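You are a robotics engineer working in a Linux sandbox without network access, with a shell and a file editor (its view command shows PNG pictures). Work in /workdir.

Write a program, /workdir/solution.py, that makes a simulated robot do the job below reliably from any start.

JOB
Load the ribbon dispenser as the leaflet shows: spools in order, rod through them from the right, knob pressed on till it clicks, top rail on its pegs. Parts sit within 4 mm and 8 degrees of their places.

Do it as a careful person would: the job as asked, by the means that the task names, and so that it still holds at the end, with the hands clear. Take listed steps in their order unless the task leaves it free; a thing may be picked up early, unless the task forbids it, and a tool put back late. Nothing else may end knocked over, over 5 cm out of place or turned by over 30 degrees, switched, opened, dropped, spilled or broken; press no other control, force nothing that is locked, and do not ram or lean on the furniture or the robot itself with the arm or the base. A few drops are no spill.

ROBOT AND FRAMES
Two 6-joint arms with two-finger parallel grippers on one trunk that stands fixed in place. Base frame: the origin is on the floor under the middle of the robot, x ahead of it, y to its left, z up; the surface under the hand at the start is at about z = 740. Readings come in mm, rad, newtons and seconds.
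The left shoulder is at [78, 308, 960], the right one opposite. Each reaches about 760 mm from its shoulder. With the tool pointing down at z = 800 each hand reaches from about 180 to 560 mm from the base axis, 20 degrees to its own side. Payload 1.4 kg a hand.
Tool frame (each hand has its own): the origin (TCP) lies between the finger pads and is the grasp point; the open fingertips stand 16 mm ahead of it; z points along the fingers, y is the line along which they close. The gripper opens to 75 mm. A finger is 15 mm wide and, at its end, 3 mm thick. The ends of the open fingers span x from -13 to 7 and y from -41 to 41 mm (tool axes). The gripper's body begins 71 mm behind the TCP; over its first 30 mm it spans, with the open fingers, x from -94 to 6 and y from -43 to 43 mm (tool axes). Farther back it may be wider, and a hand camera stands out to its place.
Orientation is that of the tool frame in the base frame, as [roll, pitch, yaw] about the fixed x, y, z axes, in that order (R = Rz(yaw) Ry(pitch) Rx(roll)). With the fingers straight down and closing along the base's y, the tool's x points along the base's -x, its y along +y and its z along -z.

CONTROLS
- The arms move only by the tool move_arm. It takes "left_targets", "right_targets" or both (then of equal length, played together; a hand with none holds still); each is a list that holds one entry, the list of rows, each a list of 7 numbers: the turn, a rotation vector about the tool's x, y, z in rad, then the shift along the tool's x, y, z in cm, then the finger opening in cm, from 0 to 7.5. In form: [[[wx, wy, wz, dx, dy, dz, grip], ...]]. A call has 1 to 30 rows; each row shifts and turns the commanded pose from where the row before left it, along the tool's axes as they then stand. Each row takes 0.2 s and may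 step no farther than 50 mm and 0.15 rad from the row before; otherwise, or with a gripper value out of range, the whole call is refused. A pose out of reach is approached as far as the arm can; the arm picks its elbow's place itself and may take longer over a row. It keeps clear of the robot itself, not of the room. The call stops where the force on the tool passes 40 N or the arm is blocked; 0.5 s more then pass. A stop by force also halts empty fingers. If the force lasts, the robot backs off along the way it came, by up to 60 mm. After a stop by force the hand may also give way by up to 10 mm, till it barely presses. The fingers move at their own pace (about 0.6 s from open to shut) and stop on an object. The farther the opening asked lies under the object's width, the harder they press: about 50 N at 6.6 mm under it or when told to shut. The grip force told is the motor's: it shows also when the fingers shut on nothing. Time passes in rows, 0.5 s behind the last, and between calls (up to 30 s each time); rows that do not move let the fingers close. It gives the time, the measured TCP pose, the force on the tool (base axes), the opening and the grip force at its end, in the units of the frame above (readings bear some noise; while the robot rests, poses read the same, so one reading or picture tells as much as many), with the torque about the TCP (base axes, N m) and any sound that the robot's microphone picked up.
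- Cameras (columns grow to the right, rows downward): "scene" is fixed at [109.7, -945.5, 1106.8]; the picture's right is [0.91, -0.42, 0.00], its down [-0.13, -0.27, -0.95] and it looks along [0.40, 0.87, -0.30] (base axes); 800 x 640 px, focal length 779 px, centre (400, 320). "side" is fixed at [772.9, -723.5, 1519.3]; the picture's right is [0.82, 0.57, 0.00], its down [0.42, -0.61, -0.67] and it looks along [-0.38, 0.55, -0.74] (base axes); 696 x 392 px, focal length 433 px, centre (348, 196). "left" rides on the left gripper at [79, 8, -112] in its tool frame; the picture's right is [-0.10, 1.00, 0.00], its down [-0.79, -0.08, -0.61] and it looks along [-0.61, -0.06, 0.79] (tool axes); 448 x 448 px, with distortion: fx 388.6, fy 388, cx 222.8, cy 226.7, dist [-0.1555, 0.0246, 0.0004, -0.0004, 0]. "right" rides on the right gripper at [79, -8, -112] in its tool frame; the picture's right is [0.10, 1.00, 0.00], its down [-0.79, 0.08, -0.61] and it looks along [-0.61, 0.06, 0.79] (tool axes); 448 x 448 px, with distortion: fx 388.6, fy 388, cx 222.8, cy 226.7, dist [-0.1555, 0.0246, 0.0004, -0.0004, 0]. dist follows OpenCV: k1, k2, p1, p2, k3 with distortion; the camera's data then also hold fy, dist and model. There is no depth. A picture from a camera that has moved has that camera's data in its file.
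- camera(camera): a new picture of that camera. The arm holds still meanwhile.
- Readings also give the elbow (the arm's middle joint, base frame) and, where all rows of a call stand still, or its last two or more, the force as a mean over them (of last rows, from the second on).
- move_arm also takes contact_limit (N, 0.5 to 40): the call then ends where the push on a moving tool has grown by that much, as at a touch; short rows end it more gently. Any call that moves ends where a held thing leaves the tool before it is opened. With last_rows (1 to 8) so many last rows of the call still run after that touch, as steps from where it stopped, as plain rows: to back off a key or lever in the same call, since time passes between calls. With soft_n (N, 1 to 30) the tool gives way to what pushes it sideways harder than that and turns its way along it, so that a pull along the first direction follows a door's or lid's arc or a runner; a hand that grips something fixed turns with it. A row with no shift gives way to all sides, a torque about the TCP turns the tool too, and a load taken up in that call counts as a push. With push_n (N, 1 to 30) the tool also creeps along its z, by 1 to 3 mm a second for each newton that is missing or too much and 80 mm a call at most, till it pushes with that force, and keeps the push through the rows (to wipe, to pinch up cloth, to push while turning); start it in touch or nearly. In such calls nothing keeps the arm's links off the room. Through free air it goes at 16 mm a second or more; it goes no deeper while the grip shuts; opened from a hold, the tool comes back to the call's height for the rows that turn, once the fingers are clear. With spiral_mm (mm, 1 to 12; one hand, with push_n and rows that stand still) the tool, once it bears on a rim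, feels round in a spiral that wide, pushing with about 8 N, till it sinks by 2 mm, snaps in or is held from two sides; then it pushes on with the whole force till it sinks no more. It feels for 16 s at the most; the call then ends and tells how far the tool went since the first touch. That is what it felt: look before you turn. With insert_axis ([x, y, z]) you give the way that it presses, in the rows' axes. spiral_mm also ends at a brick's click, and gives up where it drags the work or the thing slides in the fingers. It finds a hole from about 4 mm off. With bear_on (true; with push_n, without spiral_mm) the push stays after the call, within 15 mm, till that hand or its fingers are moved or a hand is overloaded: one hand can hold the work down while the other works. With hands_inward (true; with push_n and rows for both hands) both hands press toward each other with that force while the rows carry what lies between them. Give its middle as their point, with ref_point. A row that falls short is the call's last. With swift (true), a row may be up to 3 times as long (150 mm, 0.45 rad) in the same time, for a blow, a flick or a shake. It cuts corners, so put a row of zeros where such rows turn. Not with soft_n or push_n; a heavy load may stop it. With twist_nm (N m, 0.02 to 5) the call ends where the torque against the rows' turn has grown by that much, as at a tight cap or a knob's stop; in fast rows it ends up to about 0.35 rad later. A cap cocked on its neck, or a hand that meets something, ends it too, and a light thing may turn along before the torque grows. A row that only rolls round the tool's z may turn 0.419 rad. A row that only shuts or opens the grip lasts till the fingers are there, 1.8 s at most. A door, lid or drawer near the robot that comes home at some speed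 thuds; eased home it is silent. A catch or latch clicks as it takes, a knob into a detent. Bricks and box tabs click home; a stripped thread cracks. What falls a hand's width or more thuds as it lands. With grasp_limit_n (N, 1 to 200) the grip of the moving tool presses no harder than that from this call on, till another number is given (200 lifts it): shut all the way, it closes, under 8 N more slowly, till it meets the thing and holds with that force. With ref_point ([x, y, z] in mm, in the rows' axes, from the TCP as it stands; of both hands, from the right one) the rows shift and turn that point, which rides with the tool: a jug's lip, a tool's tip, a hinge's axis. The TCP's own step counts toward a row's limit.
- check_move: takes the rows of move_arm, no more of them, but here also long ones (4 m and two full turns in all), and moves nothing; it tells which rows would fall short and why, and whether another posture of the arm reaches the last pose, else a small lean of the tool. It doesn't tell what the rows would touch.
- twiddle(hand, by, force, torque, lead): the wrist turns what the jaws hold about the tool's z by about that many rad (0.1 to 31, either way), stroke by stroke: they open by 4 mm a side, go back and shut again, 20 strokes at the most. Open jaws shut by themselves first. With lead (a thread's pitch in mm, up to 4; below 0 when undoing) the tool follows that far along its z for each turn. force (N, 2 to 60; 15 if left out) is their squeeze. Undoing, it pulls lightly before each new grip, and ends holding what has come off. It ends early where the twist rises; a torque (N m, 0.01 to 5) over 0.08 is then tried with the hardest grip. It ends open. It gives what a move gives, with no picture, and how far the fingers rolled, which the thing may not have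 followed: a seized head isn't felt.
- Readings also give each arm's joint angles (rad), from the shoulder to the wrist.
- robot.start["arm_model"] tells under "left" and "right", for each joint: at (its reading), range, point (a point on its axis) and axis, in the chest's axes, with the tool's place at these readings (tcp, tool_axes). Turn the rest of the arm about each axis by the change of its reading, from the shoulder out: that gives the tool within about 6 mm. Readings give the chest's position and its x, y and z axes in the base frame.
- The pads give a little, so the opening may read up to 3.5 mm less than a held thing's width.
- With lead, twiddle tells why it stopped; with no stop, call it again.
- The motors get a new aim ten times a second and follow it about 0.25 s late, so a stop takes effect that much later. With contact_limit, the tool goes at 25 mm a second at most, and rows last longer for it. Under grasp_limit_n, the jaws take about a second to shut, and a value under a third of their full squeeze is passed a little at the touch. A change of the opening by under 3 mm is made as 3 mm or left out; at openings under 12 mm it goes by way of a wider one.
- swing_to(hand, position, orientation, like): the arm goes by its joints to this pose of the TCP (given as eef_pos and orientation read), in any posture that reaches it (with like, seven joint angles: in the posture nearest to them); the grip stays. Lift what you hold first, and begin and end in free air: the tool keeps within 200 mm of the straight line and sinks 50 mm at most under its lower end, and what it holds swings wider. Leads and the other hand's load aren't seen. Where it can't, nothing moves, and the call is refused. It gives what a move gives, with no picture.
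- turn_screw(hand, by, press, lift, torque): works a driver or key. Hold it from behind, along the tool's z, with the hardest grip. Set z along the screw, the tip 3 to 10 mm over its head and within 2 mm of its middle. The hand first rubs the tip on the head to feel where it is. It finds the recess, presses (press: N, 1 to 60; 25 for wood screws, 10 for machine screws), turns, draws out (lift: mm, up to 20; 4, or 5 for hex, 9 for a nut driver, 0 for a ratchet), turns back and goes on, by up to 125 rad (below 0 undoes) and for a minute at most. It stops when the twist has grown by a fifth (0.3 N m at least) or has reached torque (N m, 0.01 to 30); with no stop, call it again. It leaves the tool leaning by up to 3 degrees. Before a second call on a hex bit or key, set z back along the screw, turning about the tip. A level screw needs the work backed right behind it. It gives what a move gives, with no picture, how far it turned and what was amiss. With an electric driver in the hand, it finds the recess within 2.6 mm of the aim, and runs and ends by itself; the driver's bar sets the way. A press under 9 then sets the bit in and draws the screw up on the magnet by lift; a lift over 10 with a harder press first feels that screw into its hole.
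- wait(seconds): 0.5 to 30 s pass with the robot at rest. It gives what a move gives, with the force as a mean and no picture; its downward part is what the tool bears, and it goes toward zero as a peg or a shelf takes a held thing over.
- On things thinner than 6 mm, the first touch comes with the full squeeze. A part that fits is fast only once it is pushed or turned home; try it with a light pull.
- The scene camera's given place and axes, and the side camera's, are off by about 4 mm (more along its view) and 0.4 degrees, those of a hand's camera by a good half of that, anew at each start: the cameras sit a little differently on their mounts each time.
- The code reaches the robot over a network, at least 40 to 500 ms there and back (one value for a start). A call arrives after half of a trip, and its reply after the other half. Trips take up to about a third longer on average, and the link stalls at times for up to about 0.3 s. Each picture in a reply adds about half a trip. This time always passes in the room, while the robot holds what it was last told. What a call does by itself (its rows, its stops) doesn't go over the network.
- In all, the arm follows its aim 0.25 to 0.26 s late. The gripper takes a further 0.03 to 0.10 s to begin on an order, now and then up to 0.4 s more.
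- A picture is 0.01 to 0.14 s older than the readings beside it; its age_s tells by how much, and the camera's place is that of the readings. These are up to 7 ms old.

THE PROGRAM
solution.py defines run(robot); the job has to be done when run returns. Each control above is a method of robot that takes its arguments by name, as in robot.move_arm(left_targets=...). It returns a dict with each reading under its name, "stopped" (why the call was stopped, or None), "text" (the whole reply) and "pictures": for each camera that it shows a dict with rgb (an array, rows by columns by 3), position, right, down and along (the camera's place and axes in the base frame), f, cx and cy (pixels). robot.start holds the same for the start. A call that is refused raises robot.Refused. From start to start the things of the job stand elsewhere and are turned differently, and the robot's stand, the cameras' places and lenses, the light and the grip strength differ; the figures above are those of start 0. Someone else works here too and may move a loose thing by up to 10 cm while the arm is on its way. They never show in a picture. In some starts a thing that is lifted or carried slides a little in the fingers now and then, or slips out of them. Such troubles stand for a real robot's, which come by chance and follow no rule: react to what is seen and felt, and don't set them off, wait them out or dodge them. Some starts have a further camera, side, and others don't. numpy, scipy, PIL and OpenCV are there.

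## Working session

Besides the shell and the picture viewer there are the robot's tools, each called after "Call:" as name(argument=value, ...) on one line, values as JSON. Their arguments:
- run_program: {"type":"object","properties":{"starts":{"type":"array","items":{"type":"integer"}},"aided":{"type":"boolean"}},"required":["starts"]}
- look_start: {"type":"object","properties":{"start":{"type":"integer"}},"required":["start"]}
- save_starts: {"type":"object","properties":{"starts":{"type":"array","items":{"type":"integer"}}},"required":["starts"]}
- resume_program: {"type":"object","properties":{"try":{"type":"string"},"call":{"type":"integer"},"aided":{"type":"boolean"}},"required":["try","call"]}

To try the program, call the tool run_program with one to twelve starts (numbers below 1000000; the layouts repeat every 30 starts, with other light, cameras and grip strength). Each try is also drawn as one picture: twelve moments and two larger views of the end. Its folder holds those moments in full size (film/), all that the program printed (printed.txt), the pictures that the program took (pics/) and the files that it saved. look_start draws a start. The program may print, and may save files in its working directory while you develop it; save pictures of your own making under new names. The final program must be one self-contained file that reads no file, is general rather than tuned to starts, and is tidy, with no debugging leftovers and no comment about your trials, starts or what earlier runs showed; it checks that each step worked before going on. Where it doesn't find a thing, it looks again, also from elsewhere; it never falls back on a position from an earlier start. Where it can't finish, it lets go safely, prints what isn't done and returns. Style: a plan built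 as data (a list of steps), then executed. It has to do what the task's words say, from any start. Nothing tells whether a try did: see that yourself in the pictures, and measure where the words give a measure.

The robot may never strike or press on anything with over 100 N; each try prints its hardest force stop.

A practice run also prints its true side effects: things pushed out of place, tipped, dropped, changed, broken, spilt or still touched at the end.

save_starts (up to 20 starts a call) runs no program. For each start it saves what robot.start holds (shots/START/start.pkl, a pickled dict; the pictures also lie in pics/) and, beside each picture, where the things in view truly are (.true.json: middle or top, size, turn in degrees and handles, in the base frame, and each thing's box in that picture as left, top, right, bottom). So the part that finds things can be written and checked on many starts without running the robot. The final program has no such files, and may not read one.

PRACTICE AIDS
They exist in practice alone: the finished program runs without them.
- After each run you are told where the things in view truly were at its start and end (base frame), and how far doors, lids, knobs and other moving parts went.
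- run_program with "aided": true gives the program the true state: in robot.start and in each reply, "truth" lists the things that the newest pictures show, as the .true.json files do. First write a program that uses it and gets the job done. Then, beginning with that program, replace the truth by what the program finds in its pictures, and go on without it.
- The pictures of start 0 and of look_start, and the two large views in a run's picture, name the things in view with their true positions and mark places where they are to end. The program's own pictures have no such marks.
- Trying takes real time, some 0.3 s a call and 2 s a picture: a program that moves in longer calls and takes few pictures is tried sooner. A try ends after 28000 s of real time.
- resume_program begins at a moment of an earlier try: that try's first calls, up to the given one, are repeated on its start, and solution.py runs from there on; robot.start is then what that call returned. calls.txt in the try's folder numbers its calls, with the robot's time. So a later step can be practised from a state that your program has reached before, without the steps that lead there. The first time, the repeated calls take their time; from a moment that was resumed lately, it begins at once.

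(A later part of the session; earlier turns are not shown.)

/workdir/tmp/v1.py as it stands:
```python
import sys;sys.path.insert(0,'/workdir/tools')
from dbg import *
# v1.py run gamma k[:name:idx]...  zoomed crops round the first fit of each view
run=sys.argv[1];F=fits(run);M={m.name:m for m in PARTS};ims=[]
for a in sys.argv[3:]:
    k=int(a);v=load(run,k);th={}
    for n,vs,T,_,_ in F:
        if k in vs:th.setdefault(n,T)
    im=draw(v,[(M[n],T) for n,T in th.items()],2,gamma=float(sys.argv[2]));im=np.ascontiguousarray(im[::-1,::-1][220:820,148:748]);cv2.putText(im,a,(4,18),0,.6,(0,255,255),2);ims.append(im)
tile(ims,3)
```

```bash
cd /workdir; sed -n 320,480p src/d_job.py; cat src/e_plan.py
```

```text
        bench.places[arm.held] = seat(bench, *SEATS[arm.held])
    elif arm.held:
        bench.note(arm.held, Fit(arm.T @ arm.in_hand, 1.0, 100, 1.0))
    arm.held = arm.way_out = None
    arm.set_grip(min(arm.opening + 16, OPEN))
    arm.move(arm.above(shifted(arm.T, away * (1, 1, 0)), arm.T[2, 3] + away[2]), step=12)
    arm.grip = OPEN


def spare_places(bench, model):
    """Where the part can be laid down: in its holder, or else on a free spot of the board."""
    home, points = bench.homes[model], points_on([(model.shapes, np.eye(4))])
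    if cKDTree(points_on(bench.others(model))).query(apply(home, points))[0].min() > 8:
        yield home
    clutter = cKDTree(points_on(bench.obstacles(model)))
    spots = sorted(np.mgrid[-90:91:45, -270:271:45].reshape(2, -1).T, key=lambda spot: norm(spot - home[:2, 3]))
    for x, y in spots:
        for yaw in (0, 45, -45, 135, -135):
            T = flat_pose(x, y, 0.5 - points[:, 2].min(), yaw * DEG)
            there = apply(T, points)
            if (np.abs(there[:, :2]) < BOARD_HALF - 15).all() and clutter.query(there)[0].min() > 20:
                yield T


def landing_for(bench, arm, model, place, grasp):
    """How the part, held at the grasp, can be set down at the place: level, a little tipped, or from just above."""
    tips = ((2.5, 15), (2.5, -15)) if model.rolls and model is not ROD else ()
    for rise, pitch in ((0, 0), *tips, (3.5, 0), (7, 0)):
        there = place @ flat_pose(0, 0, rise, 0, pitch * DEG)
        if usable := hold_for(bench, arm, model, there, [grasp]):
            return there @ usable.hand
    return None


def put_down(bench, arm, hand):
    arm.go(shifted(hand, 15 * Z))
    arm.ease(shifted(hand, Z), step=3)
    let_go(bench, arm)


def lay_ready(bench, worker, model, grasps):
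    """Moves a part that lies awkwardly to where the worker can use one of the grasps on it."""
    picks = [(arm, grasp) for arm in (worker, bench.other(worker)) for grasp in SPARE_GRASPS[model]
             if hold_for(bench, arm, model, bench.places[model], [grasp])]
    goals = (place for place in spare_places(bench, model) if picks and hold_for(bench, worker, model, place, grasps))
    for place, (arm, grasp) in ((place, pick) for place in goals for pick in picks):
        if (hand := landing_for(bench, arm, model, place, grasp)) is not None:
            bench.park(bench.other(arm))
            before = bench.places[model]
            if (grasp := look_closely(bench, arm, model, [grasp])) and before[:3, 1] @ bench.places[model][:3, 1] > 0:
                grip(bench, arm, model, grasp)
                put_down(bench, arm, hand)
            return bench.park(*[arm] * (arm is not worker))
    raise Trouble(f"no hand can get hold of the {model.name} where it lies")


def get_ready_to_grip(bench, arm, model, grasps):
    """Brings the hand over the part, after laying that ready if none of the grasps suits; gives the one to use."""
    for _ in range(4):
        if grasp := look_closely(bench, arm, model, grasps):
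            return grasp
        if bench.other(arm).held:
            raise Trouble(f"the {model.name} lies awkwardly")
        lay_ready(bench, arm, model, grasps)
    raise Trouble(f"the {model.name} doesn't come to lie right")


def take(bench, arm, model, grasps):
    grip(bench, arm, model, get_ready_to_grip(bench, arm, model, grasps))


def free_hands(bench):
    """Backs the hands out of their work; a part that isn't fitted is laid down again."""
    for arm in bench.arms:
        arm.read(bench.robot.wait(seconds=0.5))
        if not still_held(arm):
            arm.held = None
        if arm.held not in (None, *bench.fitted) and arm.way_out is not None:
            way_out, arm.way_out = arm.way_out, None
            arm.move(way_out, step=8)
        if arm.held is DISPENSER:
            D = arm.T @ arm.in_hand
            arm.ease(flat_pose(*D[:2, 3], 0, yaw_of(D)) @ inverse(arm.in_hand), step=3)
        if arm.held in (None, DISPENSER, *bench.fitted):
            let_go(bench, arm)
    for arm in (bench.right, bench.left):
        if model := arm.held:
            bench.park(bench.other(arm))
            with suppress(Trouble):
                check_hold(bench, arm, [arm.look(), bench.scene()])
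            grasp = Grasp(inverse(arm.in_hand), arm.grasp.width, arm.grasp.force)
            hands = (landing_for(bench, arm, model, place, grasp) for place in spare_places(bench, model))
            hand = next((hand for hand in hands if hand is not None), None)
            if hand is None:
                raise Trouble(f"there is no place to lay the {model.name} down")
            put_down(bench, arm, hand)
    bench.park(*bench.arms)


# ------------------------------------------------------------------------------------ getting ready

def find_bearings(bench):
    """Finds the board in the fixed camera's picture and sets both arms up to work in its frame."""
    view = View(bench.robot.camera(camera="scene")["pictures"]["scene"])
    told, board = view.T, find_board(view)
    if board is None:
        raise Trouble("the board doesn't show")
    view.T = inverse(board) @ told
    doubt = carried(view.eye) @ np.diag(np.square([8, 8, 4, 0.01, 0.01, 0.02])) @ carried(view.eye).T
    pose_from_grid(view, doubt + np.diag(np.square([4, 4, 4, 0.005, 0.005, 0.005])))
    board, bench.scene_pose = told @ inverse(view.T), view.T
    bench.board = flat_pose(*board[:2, 3], BOARD_TOP, yaw_of(board))
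    bench.left, bench.right = bench.arms = [Arm(bench.robot, name, bench.board) for name in ("left", "right")]


def over_slot(slot, aside, rise, tipped=False):
    """A spool's pose in the dispenser's frame with its foot so far beside and above its seat."""
    side, _, _, tip, _ = SPOOL_ENTRIES[slot]
    foot = (0, SEATS[LOAD[slot]][0] + side * aside, AXIS_HEIGHT - SPOOL_RADIUS + rise)
    return pose(foot, turn(X * side * tip * DEG * tipped)) @ pose(SPOOL_RADIUS * Z)


def slot_range(slot):
    """The poses between which a spool moves on its way into the slot."""
    return [over_slot(slot, 0, 0), over_slot(slot, -2, 20, True), over_slot(slot, -SPOOL_ENTRIES[slot][1], 65)]


def workable(bench, D, spare=0.0):
    """Whether both hands can do all their work on a dispenser at D, with so many mm to spare."""
    def within(arm, T, grasp):
        hands = [shifted(D @ T @ grasp.T, spare * way) for way in ((X - Y, Y - X) if spare else (X,))]
        return (arm.reaches(*hands, bend=0.3 + 0.04 * spare)
                and all(is_free(hand, grasp.opening, clutter) for hand in hands))

    left, right, clutter = bench.left, bench.right, bench.obstacles(DISPENSER, *bench.riders())
    near = apply(inverse(D), points_on(clutter))
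    beside = np.linalg.norm(np.maximum(np.abs(near[:, :2]) - (40, 95), 0), axis=1) < 20 + spare
    in_line = (np.abs(near[:, 0]) < 25) & (np.abs(near[:, 1] + 110) < 240) & (near[:, 2] > 26)
    return (-8 < yaw_of(D) / DEG < 13 and not (beside | in_line).any()
            and all(within(right, pose((0, y, AXIS_HEIGHT)), ROD_GRASP) for y in (10, -225))
            and all(within(left, T @ rolled(8), SPOOL_GRASPS[slot]) for slot in (4, 5, 0) for T in slot_range(slot))
            and within(left, pose((0, 110, AXIS_HEIGHT)), KNOB_GRASP)
            and all(within(right, pose(z * Z), RAIL_GRASPS[0]) for z in (RAIL_HEIGHT, 105)))


def work_place(bench):
    """The handiest place for the dispenser; turned a little to the left where the right wrist needs that."""
    handy = apply(inverse(bench.board), (370, -90, BOARD_TOP))
    spots = sorted(np.mgrid[-100:41:15, -45:76:15].reshape(2, -1).T, key=lambda spot: norm(spot - handy[:2]))
    for spare, yaw in ((7, 0), (7, 8), (3, 0), (3, 8), (0, 0), (0, 8)):
        for spot in spots:
            if workable(bench, T := flat_pose(*spot, 0, yaw * DEG), spare):
                return T
    raise Trouble("there is no place for the dispenser that both hands reach")


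def label_shows(view, D):
    """Whether the side of the dispenser that faces the camera has the red lettering in its middle."""
    spots = np.mgrid[40:41, -55:56, 3:11].reshape(3, -1).T * (np.sign(apply(inverse(D), view.eye)[0]), 1, 1)
    uv, ok = view.project(apply(D, spots))
    if ok.mean() < 0.8:


# --------------------------------------------------------------------------------------------- the plan

@dataclass
class Step:
    name: str
    action: object
    arguments: tuple = ()
    on_dispenser: bool = True
    tries: int = 5


PLAN = [
    Step("find the board", find_bearings, on_dispenser=False),
    Step("find the parts", Bench.survey, on_dispenser=False, tries=2),
    Step("turn the dispenser to face the robot", set_up_dispenser, on_dispenser=False),
    *(Step(f"load the {colour} spool", load_spool, (slot,)) for slot, colour in enumerate(ORDER)),
    Step("lay the knob ready", prepare_knob),
    Step("check the spools", check_spools),
    Step("push the rod through", insert_rod),
    Step("press the knob on", press_knob),
    Step("centre the rod", centre_rod),
    Step("put the rail on its pegs", fit_rail),
    Step("check the whole", inspect, tries=2),
]


def recover(bench, step):
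    """Frees the hands and takes stock, so that the step can begin afresh."""
    if bench.homes:
        free_hands(bench)
        if step.on_dispenser:
            with suppress(Trouble):
                clear_up_spools(bench)
        bench.survey()
    if step.on_dispenser and not workable(bench, bench.places[DISPENSER]):
        set_up_dispenser(bench)


def attempt(bench, step):
    for count in range(step.tries):
        try:
            if count:
                recover(bench, step)
            step.action(bench, *step.arguments)
            return True
        except (Trouble, np.linalg.LinAlgError) as trouble:
            print(f"{step.name}: {trouble}")
    return False


def stand_down(bench):
    """Lays down what the hands hold and takes them away."""
    for _ in range(3):
        try:
            return bench.arms and free_hands(bench)
        except Trouble as trouble:
            print(f"freeing the hands: {trouble}")


def carry_out(bench, steps):
    for index, step in enumerate(steps):
        if not attempt(bench, step):
            stand_down(bench)
            print("Not done:", "; ".join(step.name for step in steps[index:]))
            return


def run(robot):
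    carry_out(Bench(robot), PLAN)
```

```bash
cd /workdir; sed -n 1,330p src/b_vision.py
```

```text
# ------------------------------------------------------------------------------ the parts and the hand

BOARD_HALF = np.array([160.0, 380.0])
BOARD_TOP = 746.0
GRID = 25.4
CELLS = GRID * np.mgrid[-2:3, -2:3, 0:1].reshape(3, -1).T

AXIS_HEIGHT = 40.6
PLATE_INSIDE, PLATE_OUTSIDE = 79.5, 91.5
PEG_PLACE = 85.5
SLOT_PITCH = 27.0
SPOOL_RADIUS = 25.0
ROD_TIP, ROD_MIDDLE, KNOB_ON_ROD = 110.0, -2.5, 108.0
ROD_OUTSIDE = -PLATE_OUTSIDE - 25
RAIL_HEIGHT = 78.5

# How far a guess may be off along and about x, y and z: for a part that rests in a known way, for one that
# lies anyhow, and for one that sits in the dispenser.
LEVEL = [8, 8, 0.3, 0.005, 0.005, 0.15]
ASKEW = [8, 8, 3, 0.08, 0.08, 0.15]
SEATED = [1, 3, 0.3, 0.005, 0.005, 0.05]
SLIDES = (-16, -7, 7, 16)
ALL_CHANNELS = np.eye(3, dtype=np.float32)
REDNESS = np.float32([[1.0], [-0.5], [-0.5]])


@dataclass(eq=False)
class Model:
    """A part, with its long axis along y.

    rests lists the heights of its middle and the pitches (degrees) with which it may lie, first in its holder
    and then on the bare board; perches those on top of the dispenser.  Its edges are sought in the given mix
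    of colour channels.  A long part fits fairly well anywhere along its axis, so it is also tried at the slides.
    """
    name: str
    shapes: list
    colour: str
    spacing: float
    rests: tuple = ((0, 0),)
    perches: tuple = ()
    holder: tuple = ()
    channels: np.ndarray = field(default_factory=lambda: ALL_CHANNELS)
    turn_step: float = 12 * DEG
    turn_span: float = np.pi
    rolls: bool = False
    two_way: bool = False
    slides: tuple = ()

    def stances(self, height, pitch):
        span = 0.1 if pitch == 90 else 2 * np.pi if pitch else self.turn_span
        return [flat_pose(0, 0, height, yaw, pitch * DEG) for yaw in np.arange(0, span - 0.01, self.turn_step)]

    @cached_property
    def surface(self):
        """Points on the coloured shapes, their normals and their colours."""
        patches = [(points, normals, [shape.colour] * len(points)) for shape in self.shapes if shape.colour
                   for points, normals in shape.surface(2 * self.spacing)]
        return [np.concatenate(part) for part in zip(*patches)]


def blocks(x, y, half_x, half_y, top):
    """A holder: two blocks on the board, one at x, y and one opposite."""
    return [Box((k * x - half_x, k * y - half_y, 0), (k * x + half_x, k * y + half_y, top)) for k in (-1, 1)]


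def spool_model(colour):
    shapes = [Round((0, 0, 0), 1, 19.2, 23.5, colour, rims=())]
    for side in (-1, 1):
        shapes += [Round((0, side * 10.35, 0), 1, 1.4, SPOOL_RADIUS, "wood"),
                   Round((0, side * 11.06, 0), 1, 0, 22, "wood", drawn=False),
                   Round((0, side * 11.06, 0), 1, 0, 15, colour, drawn=False),
                   *(Round((0, side * 11.06, 0), 1, 0, radius) for radius in (7.8, 11, 19))]
    return Model(f"{colour} spool", shapes, colour, 3.5, ((27.6, 0), (25, 0), (11, 90), (16.5, 77)),
                 ((AXIS_HEIGHT, 0), (54, 0), (52, 35), (41, 90)), blocks(17.5, 0, 1.5, 12, 9),
                 turn_step=30 * DEG, rolls=True, two_way=True)


def dispenser_model():
    shapes = [Box((-40, -95, 0), (40, 95, 13.6), "cream")]
    shapes += [Box((-29.8, k * SLOT_PITCH - 1.35, 13.6), (29.8, k * SLOT_PITCH + 1.35, 29.6), "wood")
               for k in range(-2, 3)]
    for side in (-1, 1):
        near, far = sorted((side * PLATE_INSIDE, side * PLATE_OUTSIDE))
        shapes += [Box((-31.9, near, 13.6), (31.9, far, 73.8), "cream"),
                   Round((0, side * PEG_PLACE, 79), 2, 10, 3, rims=()),
                   Round((0, near, AXIS_HEIGHT), 1, 0, 9.5), Round((0, far, AXIS_HEIGHT), 1, 0, 9.5),
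                   Round((side * 18, 0, 18), 1, 2 * PLATE_INSIDE, 4, "wood", rims=())]
    return Model("dispenser", shapes, "cream", 5.0)


DISPENSER = dispenser_model()
ROD = Model("rod", [Round((0, -99, 0), 1, 18, 10.7, "black"), Round((0, 3, 0), 1, 186, 4, "wood", rims=()),
                    Round((0, 104, 0), 1, 8, 2.8, "wood", rims=()), Round((0, 109.6, 0), 1, 0, 1.7),
                    Round((0, -110, 0), 1, 0, 8.5)], "wood", 3.0, ((20, 0), (7.5, -2)), ((39, 1), (30, 7)),
            blocks(0, 70, 10.5, 3, 23), turn_step=6 * DEG, turn_span=2 * np.pi, rolls=True, slides=SLIDES)
KNOB = Model("knob", [Round((0, 0, 0), 1, 16, 11, "red"), Round((0, -9, 0), 1, 2, 9, end_radius=11, rims=(-1,)),
                      Round((0, 9, 0), 1, 2, 11, end_radius=9, rims=(1,)),
                      *(Round((0, y, 0), 1, 0, 6.5, "red", drawn=False) for y in (-10, 10))], "red", 2.0,
             ((17, 0), (11, 0), (10, 90)), ((AXIS_HEIGHT, 0),), blocks(9, 0, 1.5, 7, 9),
             turn_step=30 * DEG, rolls=True)
RAIL = Model("rail", [Box((-14, -98, -4.5), (14, 98, 4.5), "red"), Round((0, -PEG_PLACE, 4.5), 2, 0, 3.5),
                      Round((0, PEG_PLACE, 4.5), 2, 0, 3.5)], "red", 3.0, ((11.4, 0), (4.5, 0)),
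             ((RAIL_HEIGHT, 0), (89, 0), (70, 0)), blocks(0, 60, 11, 3, 7), REDNESS, two_way=True,
             slides=SLIDES)

# A finger's outline as its hand's camera sees it, from the wedge round the tip to the back of the finger:
# tool x, distance outward from the gripping face, tool z.
FINGER = np.array([(-60, 2.6, -41), (-41.0, 1.75, -24.1), (-26.8, 0.8, -8.7), (-19.4, 0.3, -1.2),
                   (-12.7, 0.2, 7.0), (-5.2, 0.25, 15.5), (5.5, 0.2, 15.9), (6.3, 2.8, 14.9), (6.3, 5.3, 2.2),
                   (6.3, 8.5, -14.0), (6.3, 10.3, -19.0), (6.3, 15.1, -30.6), (6.3, 21.8, -45.8),
                   (6.3, 27, -57), (6.3, 27, -75), (-40, 3, -70)])


def finger(side, opening):
    return FINGER * (1, side, 1) + side * opening / 2 * Y


def hand_points(opening):
    """Points on the outside of a hand, in its tool frame: the fingers, the gripper's body, the wrist, the camera."""
    shares = spread(0, 1, 0.25)[:, None, None]
    fingers = [(outline[:-1] + shares * np.diff(outline, axis=0)).reshape(-1, 3)
               for outline in (finger(-1, opening), finger(1, opening))]
    body = np.mgrid[-94:7:10, -43:44:21.5, -71:-70].reshape(3, -1).T
    wrist = [(32 * np.cos(angle) - 45, 32 * np.sin(angle), z) for angle in np.arange(8) * np.pi / 4
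             for z in range(-85, -190, -11)]
    camera = [(x, y, z) for x, z in ((62, -125), (79, -112), (96, -99), (110, -117)) for y in range(-30, 31, 10)]
    return np.vstack([*fingers, body, wrist, camera])


@dataclass
class FingerEnds:
    opening: float
    drawn: bool = True
    colour: str = None

    def edges(self, eye, spacing):
        for side in (-1, 1):
            corners = finger(side, self.opening)[1:13]
            for a, b in zip(corners, corners[1:]):
                share = spread(0, 1, spacing / norm(b - a))[:, None]
                yield a + share * (b - a), np.tile(unit(b - a), (len(share), 1))

    def blocks(self, points, eye):
        return np.zeros(len(points), bool)


# ------------------------------------------------------------------------------------------- pictures

# log(R/G) and log(B/G) against the board's grey, their spreads, and the range of log brightness.
COLOURS = {
    "cream": (0.09, -0.13, 0.06, 0.07, -0.9, 9), "wood": (0.22, -0.32, 0.08, 0.11, -1.2, 9),
    "red": (1.2, 0.06, 0.4, 0.2, -9, 9), "pink": (0.43, 0.08, 0.13, 0.1, -0.45, 9),
    "green": (-0.32, -0.46, 0.18, 0.18, -9, 9), "blue": (-0.23, 0.42, 0.15, 0.18, -9, 9),
    "yellow": (0.24, -1.15, 0.15, 0.35, -9, 9), "white": (0.06, -0.07, 0.07, 0.08, 0.1, 9),
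    "black": (0.09, -0.05, 0.09, 0.1, -9, -0.3),
}


class View:
    """A picture with its camera.  T is the camera's pose, first as told and then in the board's frame."""

    def __init__(self, picture):
        self.rgb = np.asarray(picture["rgb"], np.float32)
        self.size = np.array(self.rgb.shape[1::-1])
        self.focal = np.array([picture["f"], picture.get("fy", picture["f"])], float)
        self.centre = np.array([picture["cx"], picture["cy"]]) - 0.5
        self.dist = np.array(picture.get("dist", np.zeros(5)), float)
        axes = np.array([picture["right"], picture["down"], picture["along"]]).T
        self.T = pose(picture["position"], turn(rotvec(axes)))
        self.clear = np.ones(self.rgb.shape[:2], bool)
        self.grey = np.log([140.0, 140.0, 140.0])
        self.maps = {}

    @property
    def eye(self):
        return self.T[:3, 3]

    def pixels(self, local):
        x, y = (local[..., k] / np.maximum(local[..., 2], 1) for k in (0, 1))
        k1, k2, p1, p2, k3 = self.dist
        r = np.minimum(x * x + y * y, 1.5)
        radial = 1 + r * (k1 + r * (k2 + r * k3))
        return np.stack([x * radial + 2 * p1 * x * y + p2 * (r + 2 * x * x),
                         y * radial + p1 * (r + 2 * y * y) + 2 * p2 * x * y], -1) * self.focal + self.centre

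    def project(self, points):
        """The pixels of points, and which of them lie in the picture and clear of the camera's own hand."""
        local = (points - self.eye) @ self.T[:3, :3]
        uv = self.pixels(local)
        inside = (local[..., 2] > 30) & (uv > 4).all(-1) & (uv < self.size - 5).all(-1)
        return uv, inside & self.pick(self.clear, uv)

    def pick(self, image, uv):
        at = np.clip(uv + 0.5, 0, self.size - 1).astype(int)
        return image[at[..., 1], at[..., 0]]

    def rays(self, uv):
        K = np.array([[self.focal[0], 0, self.centre[0]], [0, self.focal[1], self.centre[1]], [0, 0, 1]])
        flat = cv2.undistortPointsIter(np.asarray(uv, float).reshape(-1, 1, 2), K, self.dist, None, None,
                                       (cv2.TERM_CRITERIA_COUNT, 12, 0))[:, 0]
        return np.c_[flat, np.ones(len(flat))]

    def mask_hand(self, mount, opening):
        """Marks the pixels that the camera's own hand covers."""
        covered = np.zeros(self.clear.shape, np.uint8)
        body = np.array([(x, y, z) for x, z in ((-8, -52), (20, -100)) for y in np.linspace(-70, 70, 8)])
        body[8:] = body[:7:-1]
        for outline in (finger(-1, opening), finger(1, opening), body):
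            cv2.fillPoly(covered, [np.round(self.pixels(apply(inverse(mount), outline))).astype(np.int32)], 1)
        self.clear = cv2.dilate(covered, np.ones((9, 9))) == 0

    def mask_balls(self, centres, radius):
        """Marks the pixels that balls round the centres cover."""
        covered, local = np.zeros(self.clear.shape, np.uint8), apply(inverse(self.T), centres)
        for (u, v), depth in zip(self.pixels(local), local[:, 2]):
            if depth > radius:
                cv2.circle(covered, (int(u), int(v)), int(self.focal[0] * radius / depth), 1, -1)
        self.clear = covered == 0

    def balance(self):
        """Takes the board's colour as the reference for all others."""
        spots = np.mgrid[-150:151:8, -370:371:8, 0:1].reshape(3, -1).T
        uv, ok = self.project(spots)
        if ok.sum() > 30:
            logs = np.log(self.pick(cv2.blur(self.rgb, (3, 3)), uv[ok]) + 10)
            tint = logs - logs.mean(1, keepdims=True)
            bluest = tint[:, 2] - tint[:, 0] >= np.percentile(tint[:, 2] - tint[:, 0], 50)
            self.grey = np.median(tint[bluest], 0) + np.percentile(logs[bluest].mean(1), 60)
            self.maps = {}

    def likeness(self, colour):
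        """How much each pixel looks like the named colour, from 0 to 1."""
        if colour not in self.maps:
            logs = np.log(cv2.GaussianBlur(self.rgb, (0, 0), 0.8) + 10) - self.grey
            a, b, spread_a, spread_b, darkest, brightest = COLOURS[colour]
            level = logs.mean(2)
            far = (((logs[..., 0] - logs[..., 1] - a) / spread_a) ** 2
                   + ((logs[..., 2] - logs[..., 1] - b) / spread_b) ** 2
                   + ((level - np.clip(level, darkest, brightest)) / 0.12) ** 2)
            self.maps[colour] = (1 / (1 + (far / 2.5) ** 3)).astype(np.float32)
        return self.maps[colour]


# ------------------------------------------------------------------- a camera's pose from the board's grid

def grid_marks(view):
    """Points on thin, faintly bright lines, and the lines' directions there."""
    level = np.log(view.rgb.mean(2) + 20)
    angles = np.arange(12) * np.pi / 12
    rows, columns = np.mgrid[-10:11, -10:11]
    ridge, offset = [], []
    for c, s in zip(np.cos(angles), np.sin(angles)):
        kernel = np.exp(-(columns * c + rows * s) ** 2 / 1.6 - (rows * c - columns * s) ** 2 / 32)
        smooth = cv2.filter2D(level, -1, kernel / kernel.sum(), borderType=cv2.BORDER_REPLICATE)
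        a, b, near_a, near_b = (cv2.warpAffine(smooth, np.float32([[1, 0, -d * c], [0, 1, -d * s]]),
                                               level.shape[::-1], borderMode=cv2.BORDER_REPLICATE)
                                for d in (3, -3, 1, -1))
        ridge.append(smooth - (a + b) / 2 - np.abs(a - b) / 2)
        offset.append((near_a - near_b) / 2 / np.maximum(2 * smooth - near_a - near_b, 1e-6))
    ridge = np.array(ridge)
    best = ridge.argmax(0)
    offset = np.take_along_axis(np.array(offset), best[None], 0)[0]
    soft = cv2.GaussianBlur(view.rgb, (0, 0), 1.5)
    plain = cv2.morphologyEx(np.log(soft.mean(2) + 20), cv2.MORPH_GRADIENT, np.ones((7, 7))) < 0.22
    grain = cv2.blur(np.abs(cv2.GaussianBlur(level, (0, 0), 0.8) - cv2.GaussianBlur(level, (0, 0), 2)), (21, 21))
    ok = ((ridge.max(0) > np.clip(1.6 * grain, 0.012, 0.024)) & (np.abs(offset) < 0.6) & plain & view.clear
          & (np.ptp(soft, axis=2) < 0.25 * (soft.max(2) + 10)))
    ok[:5] = ok[-5:] = ok[:, :5] = ok[:, -5:] = False
    _, labels, stats, _ = cv2.connectedComponentsWithStats(ok.astype(np.uint8))
    v, u = np.nonzero(ok & (stats[:, 2:4].max(1) >= 9)[labels])
    best = best[v, u]
    before, top, after = (ridge[(best + k) % 12, v, u] for k in (-1, 0, 1))
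    angle = angles[best] + np.pi / 24 * (after - before) / np.maximum(2 * top - before - after, 1e-6)
    across = np.c_[np.cos(angles[best]), np.sin(angles[best])]
    return np.c_[u, v] + offset[v, u, None] * across, np.c_[-np.sin(angle), np.cos(angle)]


def level_with_grid(T, planes):
    """Turns the camera till the planes through its marks hold the grid's two directions."""
    for scale in (0.15, 0.1, 0.07, 0.05, 0.04, 0.03, 0.03):
        normals = planes @ T[:3, :3].T
        family = np.abs(normals[:, :2]).argmin(1)
        error = normals[np.arange(len(normals)), family]
        J, weight = np.cross(normals, np.eye(3)[family]), 1 / (1 + (error / scale) ** 2) ** 2
        step = -np.linalg.solve(J.T @ (J * weight[:, None]) + 0.3 * np.eye(3), J.T @ (weight * error))
        T = nudged(T, np.r_[0, 0, 0, step])
    return T


def phase_with_grid(T, rays, family):
    """Sets the camera's height and shift so that the marks fall on grid lines."""
    heights, trials = T[2, 3] + np.arange(-25, 25, 1.5), []
    for lean in np.mgrid[0:1, 0:1, 0:1, -1:2, -1:2, 0:1].reshape(6, -1).T * 0.01:
        leaned = nudged(T, lean)
        way = rays @ leaned[:3, :3].T
        slope = way[np.arange(len(way)), family] / -way[:, 2]
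        waves = np.array([np.exp(2j * np.pi / GRID * heights[:, None] * slope[family == k]).sum(1) for k in (0, 1)])
        best = np.abs(waves).sum(0).argmax()
        shift = wrapped(-np.angle(waves[:, best]) / (2 * np.pi) * GRID - T[:2, 3], GRID)
        trials.append((np.abs(waves[:, best]).sum(), shifted(leaned, np.r_[shift, heights[best] - T[2, 3]])))
    return max(trials, key=lambda trial: trial[0])[1]


def snap_to_grid(view, T, rays, family, prior, information):
    """Least squares of the marks against the grid; gives the pose, its information and the marks that agree."""
    index = np.arange(len(rays))
    for scale in (4, 3, 2, 1.5, 1, 0.7, 0.7, 0.7):
        way = rays @ T[:3, :3].T
        reach = -T[2, 3] / way[:, 2]
        normal = np.eye(3)[family]
        normal[:, 2] = -way[index, family] / way[:, 2]
        pixel = view.focal[0] / reach / np.linalg.norm(normal, axis=1)
        error = wrapped(T[family, 3] + way[index, family] * reach, GRID) * pixel
        J = np.c_[normal, np.cross(way * reach[:, None], normal)] * pixel[:, None]
        weight = 0.5 / (1 + (error / scale) ** 2) ** 2
        H = J.T @ (J * weight[:, None]) + information
        T = nudged(T, np.linalg.solve(H, information @ gap(T, prior) - J.T @ (weight * error)))
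    return T, H, np.abs(error) < 1


def outline_points(inset):
    """Points round the board, inset from its edge, and the axis that each one's edge lies across."""
    points, across = [], []
    for axis in (0, 1):
        for side in (-1, 1):
            along = spread(25 - BOARD_HALF[1 - axis], BOARD_HALF[1 - axis] - 25, 8)[:, None]
            points.append(side * (BOARD_HALF[axis] - inset) * np.eye(3)[axis] + along * np.eye(3)[1 - axis])
            across += [axis] * len(along)
```

```bash
cd /workdir; sed -n 330,576p src/b_vision.py; cat /tmp/v1.py; cat tools/ed.py; cat tools/dbg.py
```

```text
            across += [axis] * len(along)
    return np.vstack(points), np.array(across)


def outline_votes(view, shifts):
    """For each shift of the board and each point of its outline: 1 where the picture shows dark board inside and
    light table outside, -0.5 where it shows the same on both sides."""
    level = cv2.GaussianBlur(view.rgb.mean(2), (0, 0), 1)
    (inner, inner_ok), (outer, outer_ok) = (view.project(outline_points(inset)[0] + shifts[:, None])
                                            for inset in (5, -9))
    inner, outer = view.pick(level, inner), view.pick(level, outer)
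    return (inner_ok & outer_ok & (inner > 45)) * ((outer > 1.3 * inner) - 0.5 * (np.abs(outer - inner) < 0.1 * inner))


def pose_from_grid(view, covariance):
    """Corrects view.T by the grid.  Gives the covariance left, or None where too little of the grid shows."""
    prior, information = view.T, np.linalg.inv(covariance)
    uv, direction = grid_marks(view)
    if len(uv) < 120:
        return None
    rays = view.rays(uv)
    planes = unit(np.cross(rays, view.rays(uv + direction)))
    fits = []
    for afresh in (False, True):
        T = level_with_grid(prior, planes) if afresh else prior
        normals, way = np.abs(planes @ T[:3, :3].T), rays @ T[:3, :3].T
        spots = T[:2, 3] - way[:, :2] * T[2, 3] / np.minimum(way[:, 2:], -0.1)
        usable = (normals[:, :2].min(1) < 0.15) & (way[:, 2] < -0.25) & (np.abs(spots) < BOARD_HALF + 20).all(1)
        family = normals[usable, :2].argmax(1)
        if usable.sum() < 100:
            continue
        if afresh:
            T = phase_with_grid(T, rays[usable], family)
        T, H, agree = snap_to_grid(view, T, rays[usable], family, T, 0.05 * information)
        if agree.mean() > 0.55 and min(agree[family == k].sum() for k in (0, 1)) > 25:
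            fits.append((agree.sum(), T, H, rays[usable], family))
        if agree.mean() > 0.85 and fits:
            break
    if not fits:
        return None
    _, view.T, H, rays, family = max(fits, key=lambda fit: fit[0])
    misses = gap(prior, view.T) + np.c_[CELLS, 0 * CELLS]
    doubt = np.einsum("ij,jk,ik->i", misses, np.linalg.inv(covariance + np.linalg.inv(H)), misses)
    cell = CELLS[(doubt - outline_votes(view, -CELLS).sum(1) / 2).argmin()]
    T, H, agree = snap_to_grid(view, shifted(view.T, cell), rays, family, prior, information)
    view.T = T if agree.mean() > 0.5 else prior
    return np.linalg.inv(H) if agree.mean() > 0.5 else None


def find_board(view):
    """The board's pose in the base frame from a fixed camera's picture, or None."""
    told, trials = view.T, []
    shifts = np.mgrid[250:620:6, -350:250:6, 0:1].reshape(3, -1).T
    across = outline_points(0)[1]
    for yaw in np.arange(-12, 13, 1.5) * DEG:
        frame = flat_pose(0, 0, BOARD_TOP, yaw)
        view.T = inverse(frame) @ told
        votes = outline_votes(view, shifts) > 0
        score = np.sqrt(votes[:, across == 0].sum(1)) + np.sqrt(votes[:, across == 1].sum(1))
        trials.append((score.max(), frame @ pose(shifts[score >= score.max() - 0.05].mean(0))))
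    view.T = told
    score, board = max(trials, key=lambda trial: trial[0])
    return board if score > 9 else None


# ---------------------------------------------------------------------------------- finding and measuring

def thinned(points, count):
    return points[np.linspace(0, len(points) - 1, min(count, len(points))).astype(int)]


def colour_samples(model, eye):
    """Points that should show each of the model's colours to this eye, and points beside the model."""
    points, normals, colours = model.surface
    facing, alone = (unit(eye - points) * normals).sum(1), [(model.shapes, np.eye(4))]
    front = thinned(np.nonzero(facing > 0.3)[0], 260)
    beside = thinned((points + 6 * normals)[np.abs(facing) < 0.5], 160)
    shown = ~hidden(np.vstack([points[front], beside + 300 * unit(beside - eye)]), eye, alone)
    front, beside = front[shown[:len(front)]], beside[shown[len(front):]]
    groups = {None: beside, **{colour: points[front[colours[front] == colour]] for colour in set(colours[front])}}
    return {colour: thinned(part, 45) for colour, part in groups.items() if len(part)}


def colour_scores(model, views, R, centres, others=(), in_sight=0.6):
    """How well the model, turned by R and put at each of the centres, matches the colours in the views.

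    It counts against a place where less than the share in_sight of a colour can be seen.
    """
    sums, counts = {}, {}
    probes = thinned(centres, 20)[:, None] + thinned(model.surface[0], 30) @ R.T
    for view in views:
        if not view.project(probes)[1].any():
            continue
        for colour, points in colour_samples(model, (view.eye - centres.mean(0)) @ R).items():
            spots = (centres[:, None] + points @ R.T).astype(np.float32)
            uv, ok = view.project(spots)
            ok &= ~hidden(spots[0], view.eye, others)
            sums[colour] = sums.get(colour, 0) + (view.pick(view.likeness(colour or model.colour), uv) * ok).mean(1)
            counts[colour] = counts.get(colour, 0) + ok.mean(1)
    shares = {colour: (sums[colour] + 0.01) / np.maximum(counts[colour] + 0.02, in_sight) for colour in sums}
    beside = shares.pop(None, 0)
    if not shares:
        return np.zeros(len(centres))
    return np.prod(list(shares.values()), axis=0) ** (1 / len(shares)) * (1 - 0.8 * beside)


def search(model, views, stances, middle, half, step, others=()):
    """The free places within half of middle where the model, in one of the stances, best matches the colours."""
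    spots = np.array([(middle[0] + x, middle[1] + y, 0) for x in spread(-half[0], half[0], step)
                      for y in spread(-half[1], half[1], step)])
    if stances[0][2, 3] < 29:
        spots = spots[~hidden(spots + Z, 1e5 * Z, others)]
    hits, seen = np.zeros(len(spots)), np.zeros(len(spots))
    for view in views:
        uv, ok = view.project(spots + stances[0][2, 3] * Z)
        hits += ok * view.pick(cv2.dilate(view.likeness(model.colour), np.ones((21, 21))), uv)
        seen += ok
    spots = spots[hits >= 0.4 * np.maximum(seen, 0.1 * (len(spots) > 200))]
    tiles = np.floor((spots[:, :2] - middle[:2] + 60) / 120) @ (1, 100)
    trials = []
    for tile in np.unique(tiles):
        for stance in stances:
            centres = spots[tiles == tile] + stance[2, 3] * Z
            scores = colour_scores(model, views, stance[:3, :3], centres)
            trials += [(scores[k], pose(centres[k], stance[:3, :3])) for k in np.argsort(-scores)[:12]]
    peaks = []
    for _, T in sorted(trials, key=lambda trial: -trial[0]):
        if len(peaks) < 6 and all(norm(gap(T, peak) * (1, 1, 1, 40, 40, 40)) > 2.2 * step for peak in peaks):
            peaks.append(T)
    return peaks


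def edge_offsets(view, image, uv, normals, reach):
    """How far along each normal the picture's nearest clear edge lies, and whether there is one."""
    steps = np.arange(-reach - 2, reach + 2.01, 0.5)
    profile = 0
    for aside in (-1.5, -0.5, 0.5, 1.5):
        at = ((uv + aside * normals[:, ::-1] * (1, -1))[:, None] + steps[:, None] * normals[:, None]).astype("f4")
        profile = profile + np.atleast_3d(cv2.remap(image, at[..., 0], at[..., 1], cv2.INTER_LINEAR)) / 4
    slope = np.linalg.norm(profile[:, 4:-2] - profile[:, 2:-4], axis=2)
    rise = np.linalg.norm(profile[:, 7:-1] - profile[:, 1:-7], axis=2)
    before, top, after = slope[:, :-2], slope[:, 1:-1], slope[:, 2:]
    merit = ((top >= after) & (top > before) & ((top > 8) | (rise > 12))) * np.minimum(top, 40)
    merit = merit * np.exp(-1.5 * (steps[4:-4] / reach) ** 2)
    best = (np.arange(len(uv)), merit.argmax(1))
    fraction = (after - before)[best] / 4 / np.maximum((2 * top - before - after)[best], 1e-3)
    return steps[4:-4][best[1]] + fraction, merit[best] > 0


@dataclass
class Fit:
    """A model's pose in some views: support is the share of its edge points that the pictures show, and merit
    that share times the match of the colours.  A fit that lies where the part was expected needs less proof."""
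    T: np.ndarray
    support: float
    points: int
    merit: float = 0.0
    as_expected: bool = False

    @property
    def sure(self):
        support = self.support + 0.1 * self.as_expected
        return self.points >= 20 and support >= 0.54 and self.merit >= max(0.03, (0.7 - support) / 0.6)

    @property
    def clear(self):
        return self.merit >= 0.35 and self.support >= 0.72 and self.points >= 50


def fit_edges(model, views, guess, freedom, axes=np.eye(3), others=(), reach=8):
    """Moves the model from the guess till its edges lie on those in the views.

    freedom tells how far the guess may be off along and about the given axes; others may hide the model.
    """
    basis = np.kron(np.eye(2), axes)
    information = basis @ np.diag(1 / np.square(freedom)) @ basis.T
    images = [view.rgb @ model.channels for view in views]
    T, error, count = guess, np.zeros(0), 0
    for span in [r for r in (16, 12, 8, 6, 4, 3, 2, 2) if r <= reach]:
        rows, offsets, count = [], [], 0
        for view, image in zip(views, images):
            eye = apply(inverse(T), view.eye)
            points, tangents = (np.vstack(part) for part in zip(
                *(edge for shape in model.shapes if shape.drawn for edge in shape.edges(eye, model.spacing))))
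            points, tangents = apply(T, points), tangents @ T[:3, :3].T
            uv, ok = view.project(points)
            ok &= ~hidden(points, view.eye, [(model.shapes, T), *others])
            if ok.any():
                points, uv = points[ok], uv[ok]
                normals = unit(view.project(points + 0.1 * tangents[ok])[0] - uv)[:, ::-1] * (1, -1)
                pull = np.stack([((view.project(points + 0.1 * e)[0] - uv) * normals).sum(1) for e in np.eye(3)], 1)
                offset, found = edge_offsets(view, image, uv, normals, span)
                rows.append(10 * np.c_[pull, np.cross(points - T[:3, 3], pull)][found])
                offsets.append(offset[found])
                count += ok.sum()
        if not rows:
            return Fit(guess, 0.0, 0)
        J, offset, step = np.vstack(rows), np.concatenate(offsets), np.zeros(6)
        for scale in np.array([1.0, 0.6, 0.4, 0.3, 0.3]) * span:
            weight = 0.5 / (1 + ((offset - J @ step) / scale) ** 2) ** 2
            step = np.linalg.solve(J.T @ (J * weight[:, None]) + information,
                                   J.T @ (weight * offset) + information @ gap(T, guess))
        T, error = nudged(T, step), offset - J @ step
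    return Fit(T, float((np.abs(error) < 1).sum() / max(count, 1)), int(count))


def measure(model, views, guess, freedom, others=(), in_sight=0.0, **options):
    """Fits the model near the guess and rates the fit by the colours too."""
    def rated(start):
        fit = fit_edges(model, views, start, freedom, others=others, **options)
        fit.merit = fit.support * colour_scores(model, views, fit.T[:3, :3], fit.T[None, :3, 3], others, in_sight)[0]
        return fit

    first = rated(guess)
    slid = [rated(first.T @ pose(slide * Y)) for slide in model.slides if first.support > 0.45 and first.merit < 0.8]
    better = [fit for fit in slid if fit.sure and fit.merit > 1.2 * first.merit and fit.points > 0.7 * first.points]
    return max([first, *better], key=lambda fit: fit.merit)


def find(model, views, rests, middle, half, others=()):
    """The best fit of the model in one of the rests within half of middle; a clear fit ends the search."""
    fits, step = [Fit(np.eye(4), 0.0, 0)], 2 * model.spacing
    for rest in rests:
        stances = model.stances(*rest)
        peaks = search(model, views, stances, middle, half, step, others)
        guesses = [shifted(stance, peak[:3, 3] * (1, 1, 0))
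                   for peak in peaks[:1] for stance in stances if len(stances) <= 6]
        for peak in peaks:
            finer = [nudged(peak, np.r_[0, 0, 0, Z * k * model.turn_step / 4]) for k in range(-2, 3)]
            guesses += search(model, views, finer, peak[:3, 3], (step, step), step / 3)[:1]
        freedom = LEVEL if rest == model.rests[0] else ASKEW
        fits += [measure(model, views, guess, freedom, others, 0.6) for guess in guesses]
        if any(fit.clear for fit in fits):
            break
    return max(fits, key=lambda fit: fit.merit)


def camera_mount(view, told, opening):
    """Where a hand's camera truly sits in its tool frame, from the outline of the fingers; or None."""
    placed, clear = view.T, view.clear
    view.T, view.clear = told, np.ones_like(clear)
    model = Model("fingers", [FingerEnds(opening)], "black", 1.0)
    fits = [fit_edges(model, [view], pose(shift), [4, 4, 4, 0.003, 0.003, 0.003], reach=12)
            for shift in np.vstack([np.zeros(3), 4 * np.eye(3), -4 * np.eye(3)])]
    view.T, view.clear = placed, clear
    best = max(fits, key=lambda fit: fit.support)
    return inverse(best.T) @ told if best.support > 0.6 else None
from dbg import *
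import re
def band(view,spool,T):
    points,normals,colours=spool.surface
    ribbon=(colours==spool.colour)&(np.abs(points[:,1])<8)
    P=apply(T,points[ribbon]);N=normals[ribbon]@T[:3,:3].T
    uv,ok=view.project(P);ok&=(unit(view.eye-P)*N).sum(1)>0.3
    return view.pick(view.likeness(spool.colour),uv[ok]).mean(),ok.sum()
for s in (1020,1023,1029,1032,1037,1041,1050,1059,1063,1066):
    run=f'035_start{s}';F=fits(run)
    L=open(f'/workdir/runs/{run}/log.txt').read().split('STEP 10')[1];k=int(re.search(r'look (\d+) right',L).group(1))
    v=load(run,k);D=[T for n,vs,T,_,_ in F if vs==[k] and n=='dispenser'][-1]
    good=[band(v,sp,D@pose((0,*SEATS[sp]))) for sp in LOAD]
    wrong=[max(band(v,sp,D@pose((0,*SEATS[o])))[0] for o in LOAD if o is not sp) for sp in LOAD]
    per=[band(v,sp,D@pose((0,*SEATS[sp]))@inverse(pose((0,5,10),turn(-X*18*DEG))))[0] for sp in LOAD]
    others=[(DISPENSER.shapes,D)]
    ps=[measure(sp,[v],g:=D@pose((0,*SEATS[sp]))@inverse(pose((0,5,10),turn(-X*18*DEG))),SEATED,others+[(o.shapes,D@pose((0,*SEATS[o]))) for o in LOAD if o is not sp],axes=g[:3,:3]).support for sp in LOAD]
    # empty dispenser
    L=open(f'/workdir/runs/{run}/log.txt').read().split('STEP 3')[0];k=int(re.findall(r'look (\d+) right',L)[-1])
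    v=load(run,k);D=[T for n,vs,T,_,_ in F if vs==[k] and n=='dispenser'][-1]
    em=[band(v,sp,D@pose((0,*SEATS[sp])))[0] for sp in LOAD]
    es=[measure(sp,[v],D@pose((0,*SEATS[sp])),SEATED,[(DISPENSER.shapes,D)],axes=D[:3,:3]).support for sp in LOAD]
    print(s,np.array(good)[:,0],good[0][1],'wrong %.2f'%max(wrong),'perched %.2f sup %.2f'%(max(per),max(ps)),'empty',np.array(em),'sup %.2f'%max(es))
def sub(f,a,b):
    f='/workdir/src/'+{'a':'a_geometry.py','b':'b_vision.py','c':'c_arm.py','d':'d_job.py','e':'e_plan.py','z':'z_debug.py'}[f]
    s=open(f).read();assert s.count(a)==1,(f,a,s.count(a));open(f,'w').write(s.replace(a,b))
def put(f,start,end,text):
    """replace from the line starting with `start` up to (not including) the line starting with `end` (None = EOF)"""
    f='/workdir/src/'+{'a':'a_geometry.py','b':'b_vision.py','c':'c_arm.py','d':'d_job.py','e':'e_plan.py','z':'z_debug.py'}[f]
    s=open(f).read();assert s.count('\n'+start)==1,(f,start,s.count('\n'+start));i=s.index('\n'+start)+1
    j=len(s) if end is None else s.index('\n'+end,i)+1
    open(f,'w').write(s[:i]+text+s[j:])
from lib import *
import pickle,json,glob,sys,time
np.set_printoptions(precision=2,suppress=True,linewidth=170)
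def draw(v,things,sc=2,col=(0,255,0),gamma=1):
    im=cv2.resize((255*(v.rgb[:,:,::-1]/255)**gamma).astype('u1'),None,fx=sc,fy=sc,interpolation=cv2.INTER_CUBIC)
    for m,T in things:
        P=np.vstack([p for s in m.shapes if s.drawn for p,_ in s.edges(apply(inverse(T),v.eye),m.spacing*.7)]);P=apply(T,P);P=P[~hidden(P,v.eye,[(a.shapes,b) for a,b in things])]
        uv,ok=v.project(P)
        for u in uv[ok]: cv2.circle(im,(int((u[0]+.5)*sc),int((u[1]+.5)*sc)),1 if sc>1.5 else 0,col,-1)
    return im
def tile(ims,cols,out='/workdir/tmp/a.png'):
    h=max(i.shape[0] for i in ims);w=max(i.shape[1] for i in ims);M=np.zeros((-(-len(ims)//cols)*h,cols*w,3),'u1')
    for k,i in enumerate(ims): r,c=divmod(k,cols);M[r*h:r*h+i.shape[0],c*w:c*w+i.shape[1]]=i
    cv2.imwrite(out,M)
def read_pose(r,h): return pose(r[h+'_eef_pos'],Rotation.from_euler('xyz',r[h+'_orientation']).as_matrix())
def tpose(t,z=None):
    T=flat_pose(*t['centre'],np.radians(t['yaw']+90))
    if z is not None:T[2,3]=z
    return T
def shot(s):
    st=pickle.load(open(f'/workdir/shots/{s}/start.pkl','rb'));th={}
    for f in glob.glob(f'/workdir/shots/{s}/pics/*.true.json'):
        for t in json.load(open(f))['things']:th[t['name']]=t
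    return st,th
U=np.array([1,1,1,57.3,57.3,57.3])
def load(run,k):
    v=View.__new__(View);v.__dict__=pickle.load(open(f'/workdir/runs/{run}/v{k:03d}.pkl','rb'));v.rgb=v.rgb.astype('f4');return v
def truth(run):
    th={t['name']:t for t in pickle.load(open(f'/workdir/runs/{run}/truth.pkl','rb'))};B=tpose(th['grey project board'],746)
    return {k:inverse(B)@tpose(t,746 if k=='ribbon dispenser' else None) for k,t in th.items()}
def fits(run):
    out=[]
    with open(f'/workdir/runs/{run}/fits.pkl','rb') as f:
        while True:
            try:out.append(pickle.load(f))
            except EOFError:return out
def show(run,ks,cols=4,sc=1,gamma=1):
    F=fits(run);M={m.name:m for m in PARTS};ims=[]
    for k in ks:
        v=load(run,k);th={n:T for n,vs,T,_,_ in F if k in vs};im=draw(v,[(M[n],T) for n,T in th.items()],sc,gamma=gamma)
        if v.tag=='scene':im=cv2.resize(im,None,fx=.56,fy=.56,interpolation=cv2.INTER_AREA)
        else:im=np.ascontiguousarray(im[::-1,::-1])
        cv2.putText(im,str(k),(4,18),0,.6,(0,255,255),2);ims.append(im)
    tile(ims,cols)
import lib,io
def bench_at(run,k):
    class Up(pickle.Unpickler):
        def persistent_load(s,i):return None if i=='robot' else getattr(lib,i[2:]) if i[0]=='c' else {m.name:m for m in PARTS}[i[2:]]
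    return Up(open(f'/workdir/runs/{run}/c{k}.pkl','rb')).load()
```

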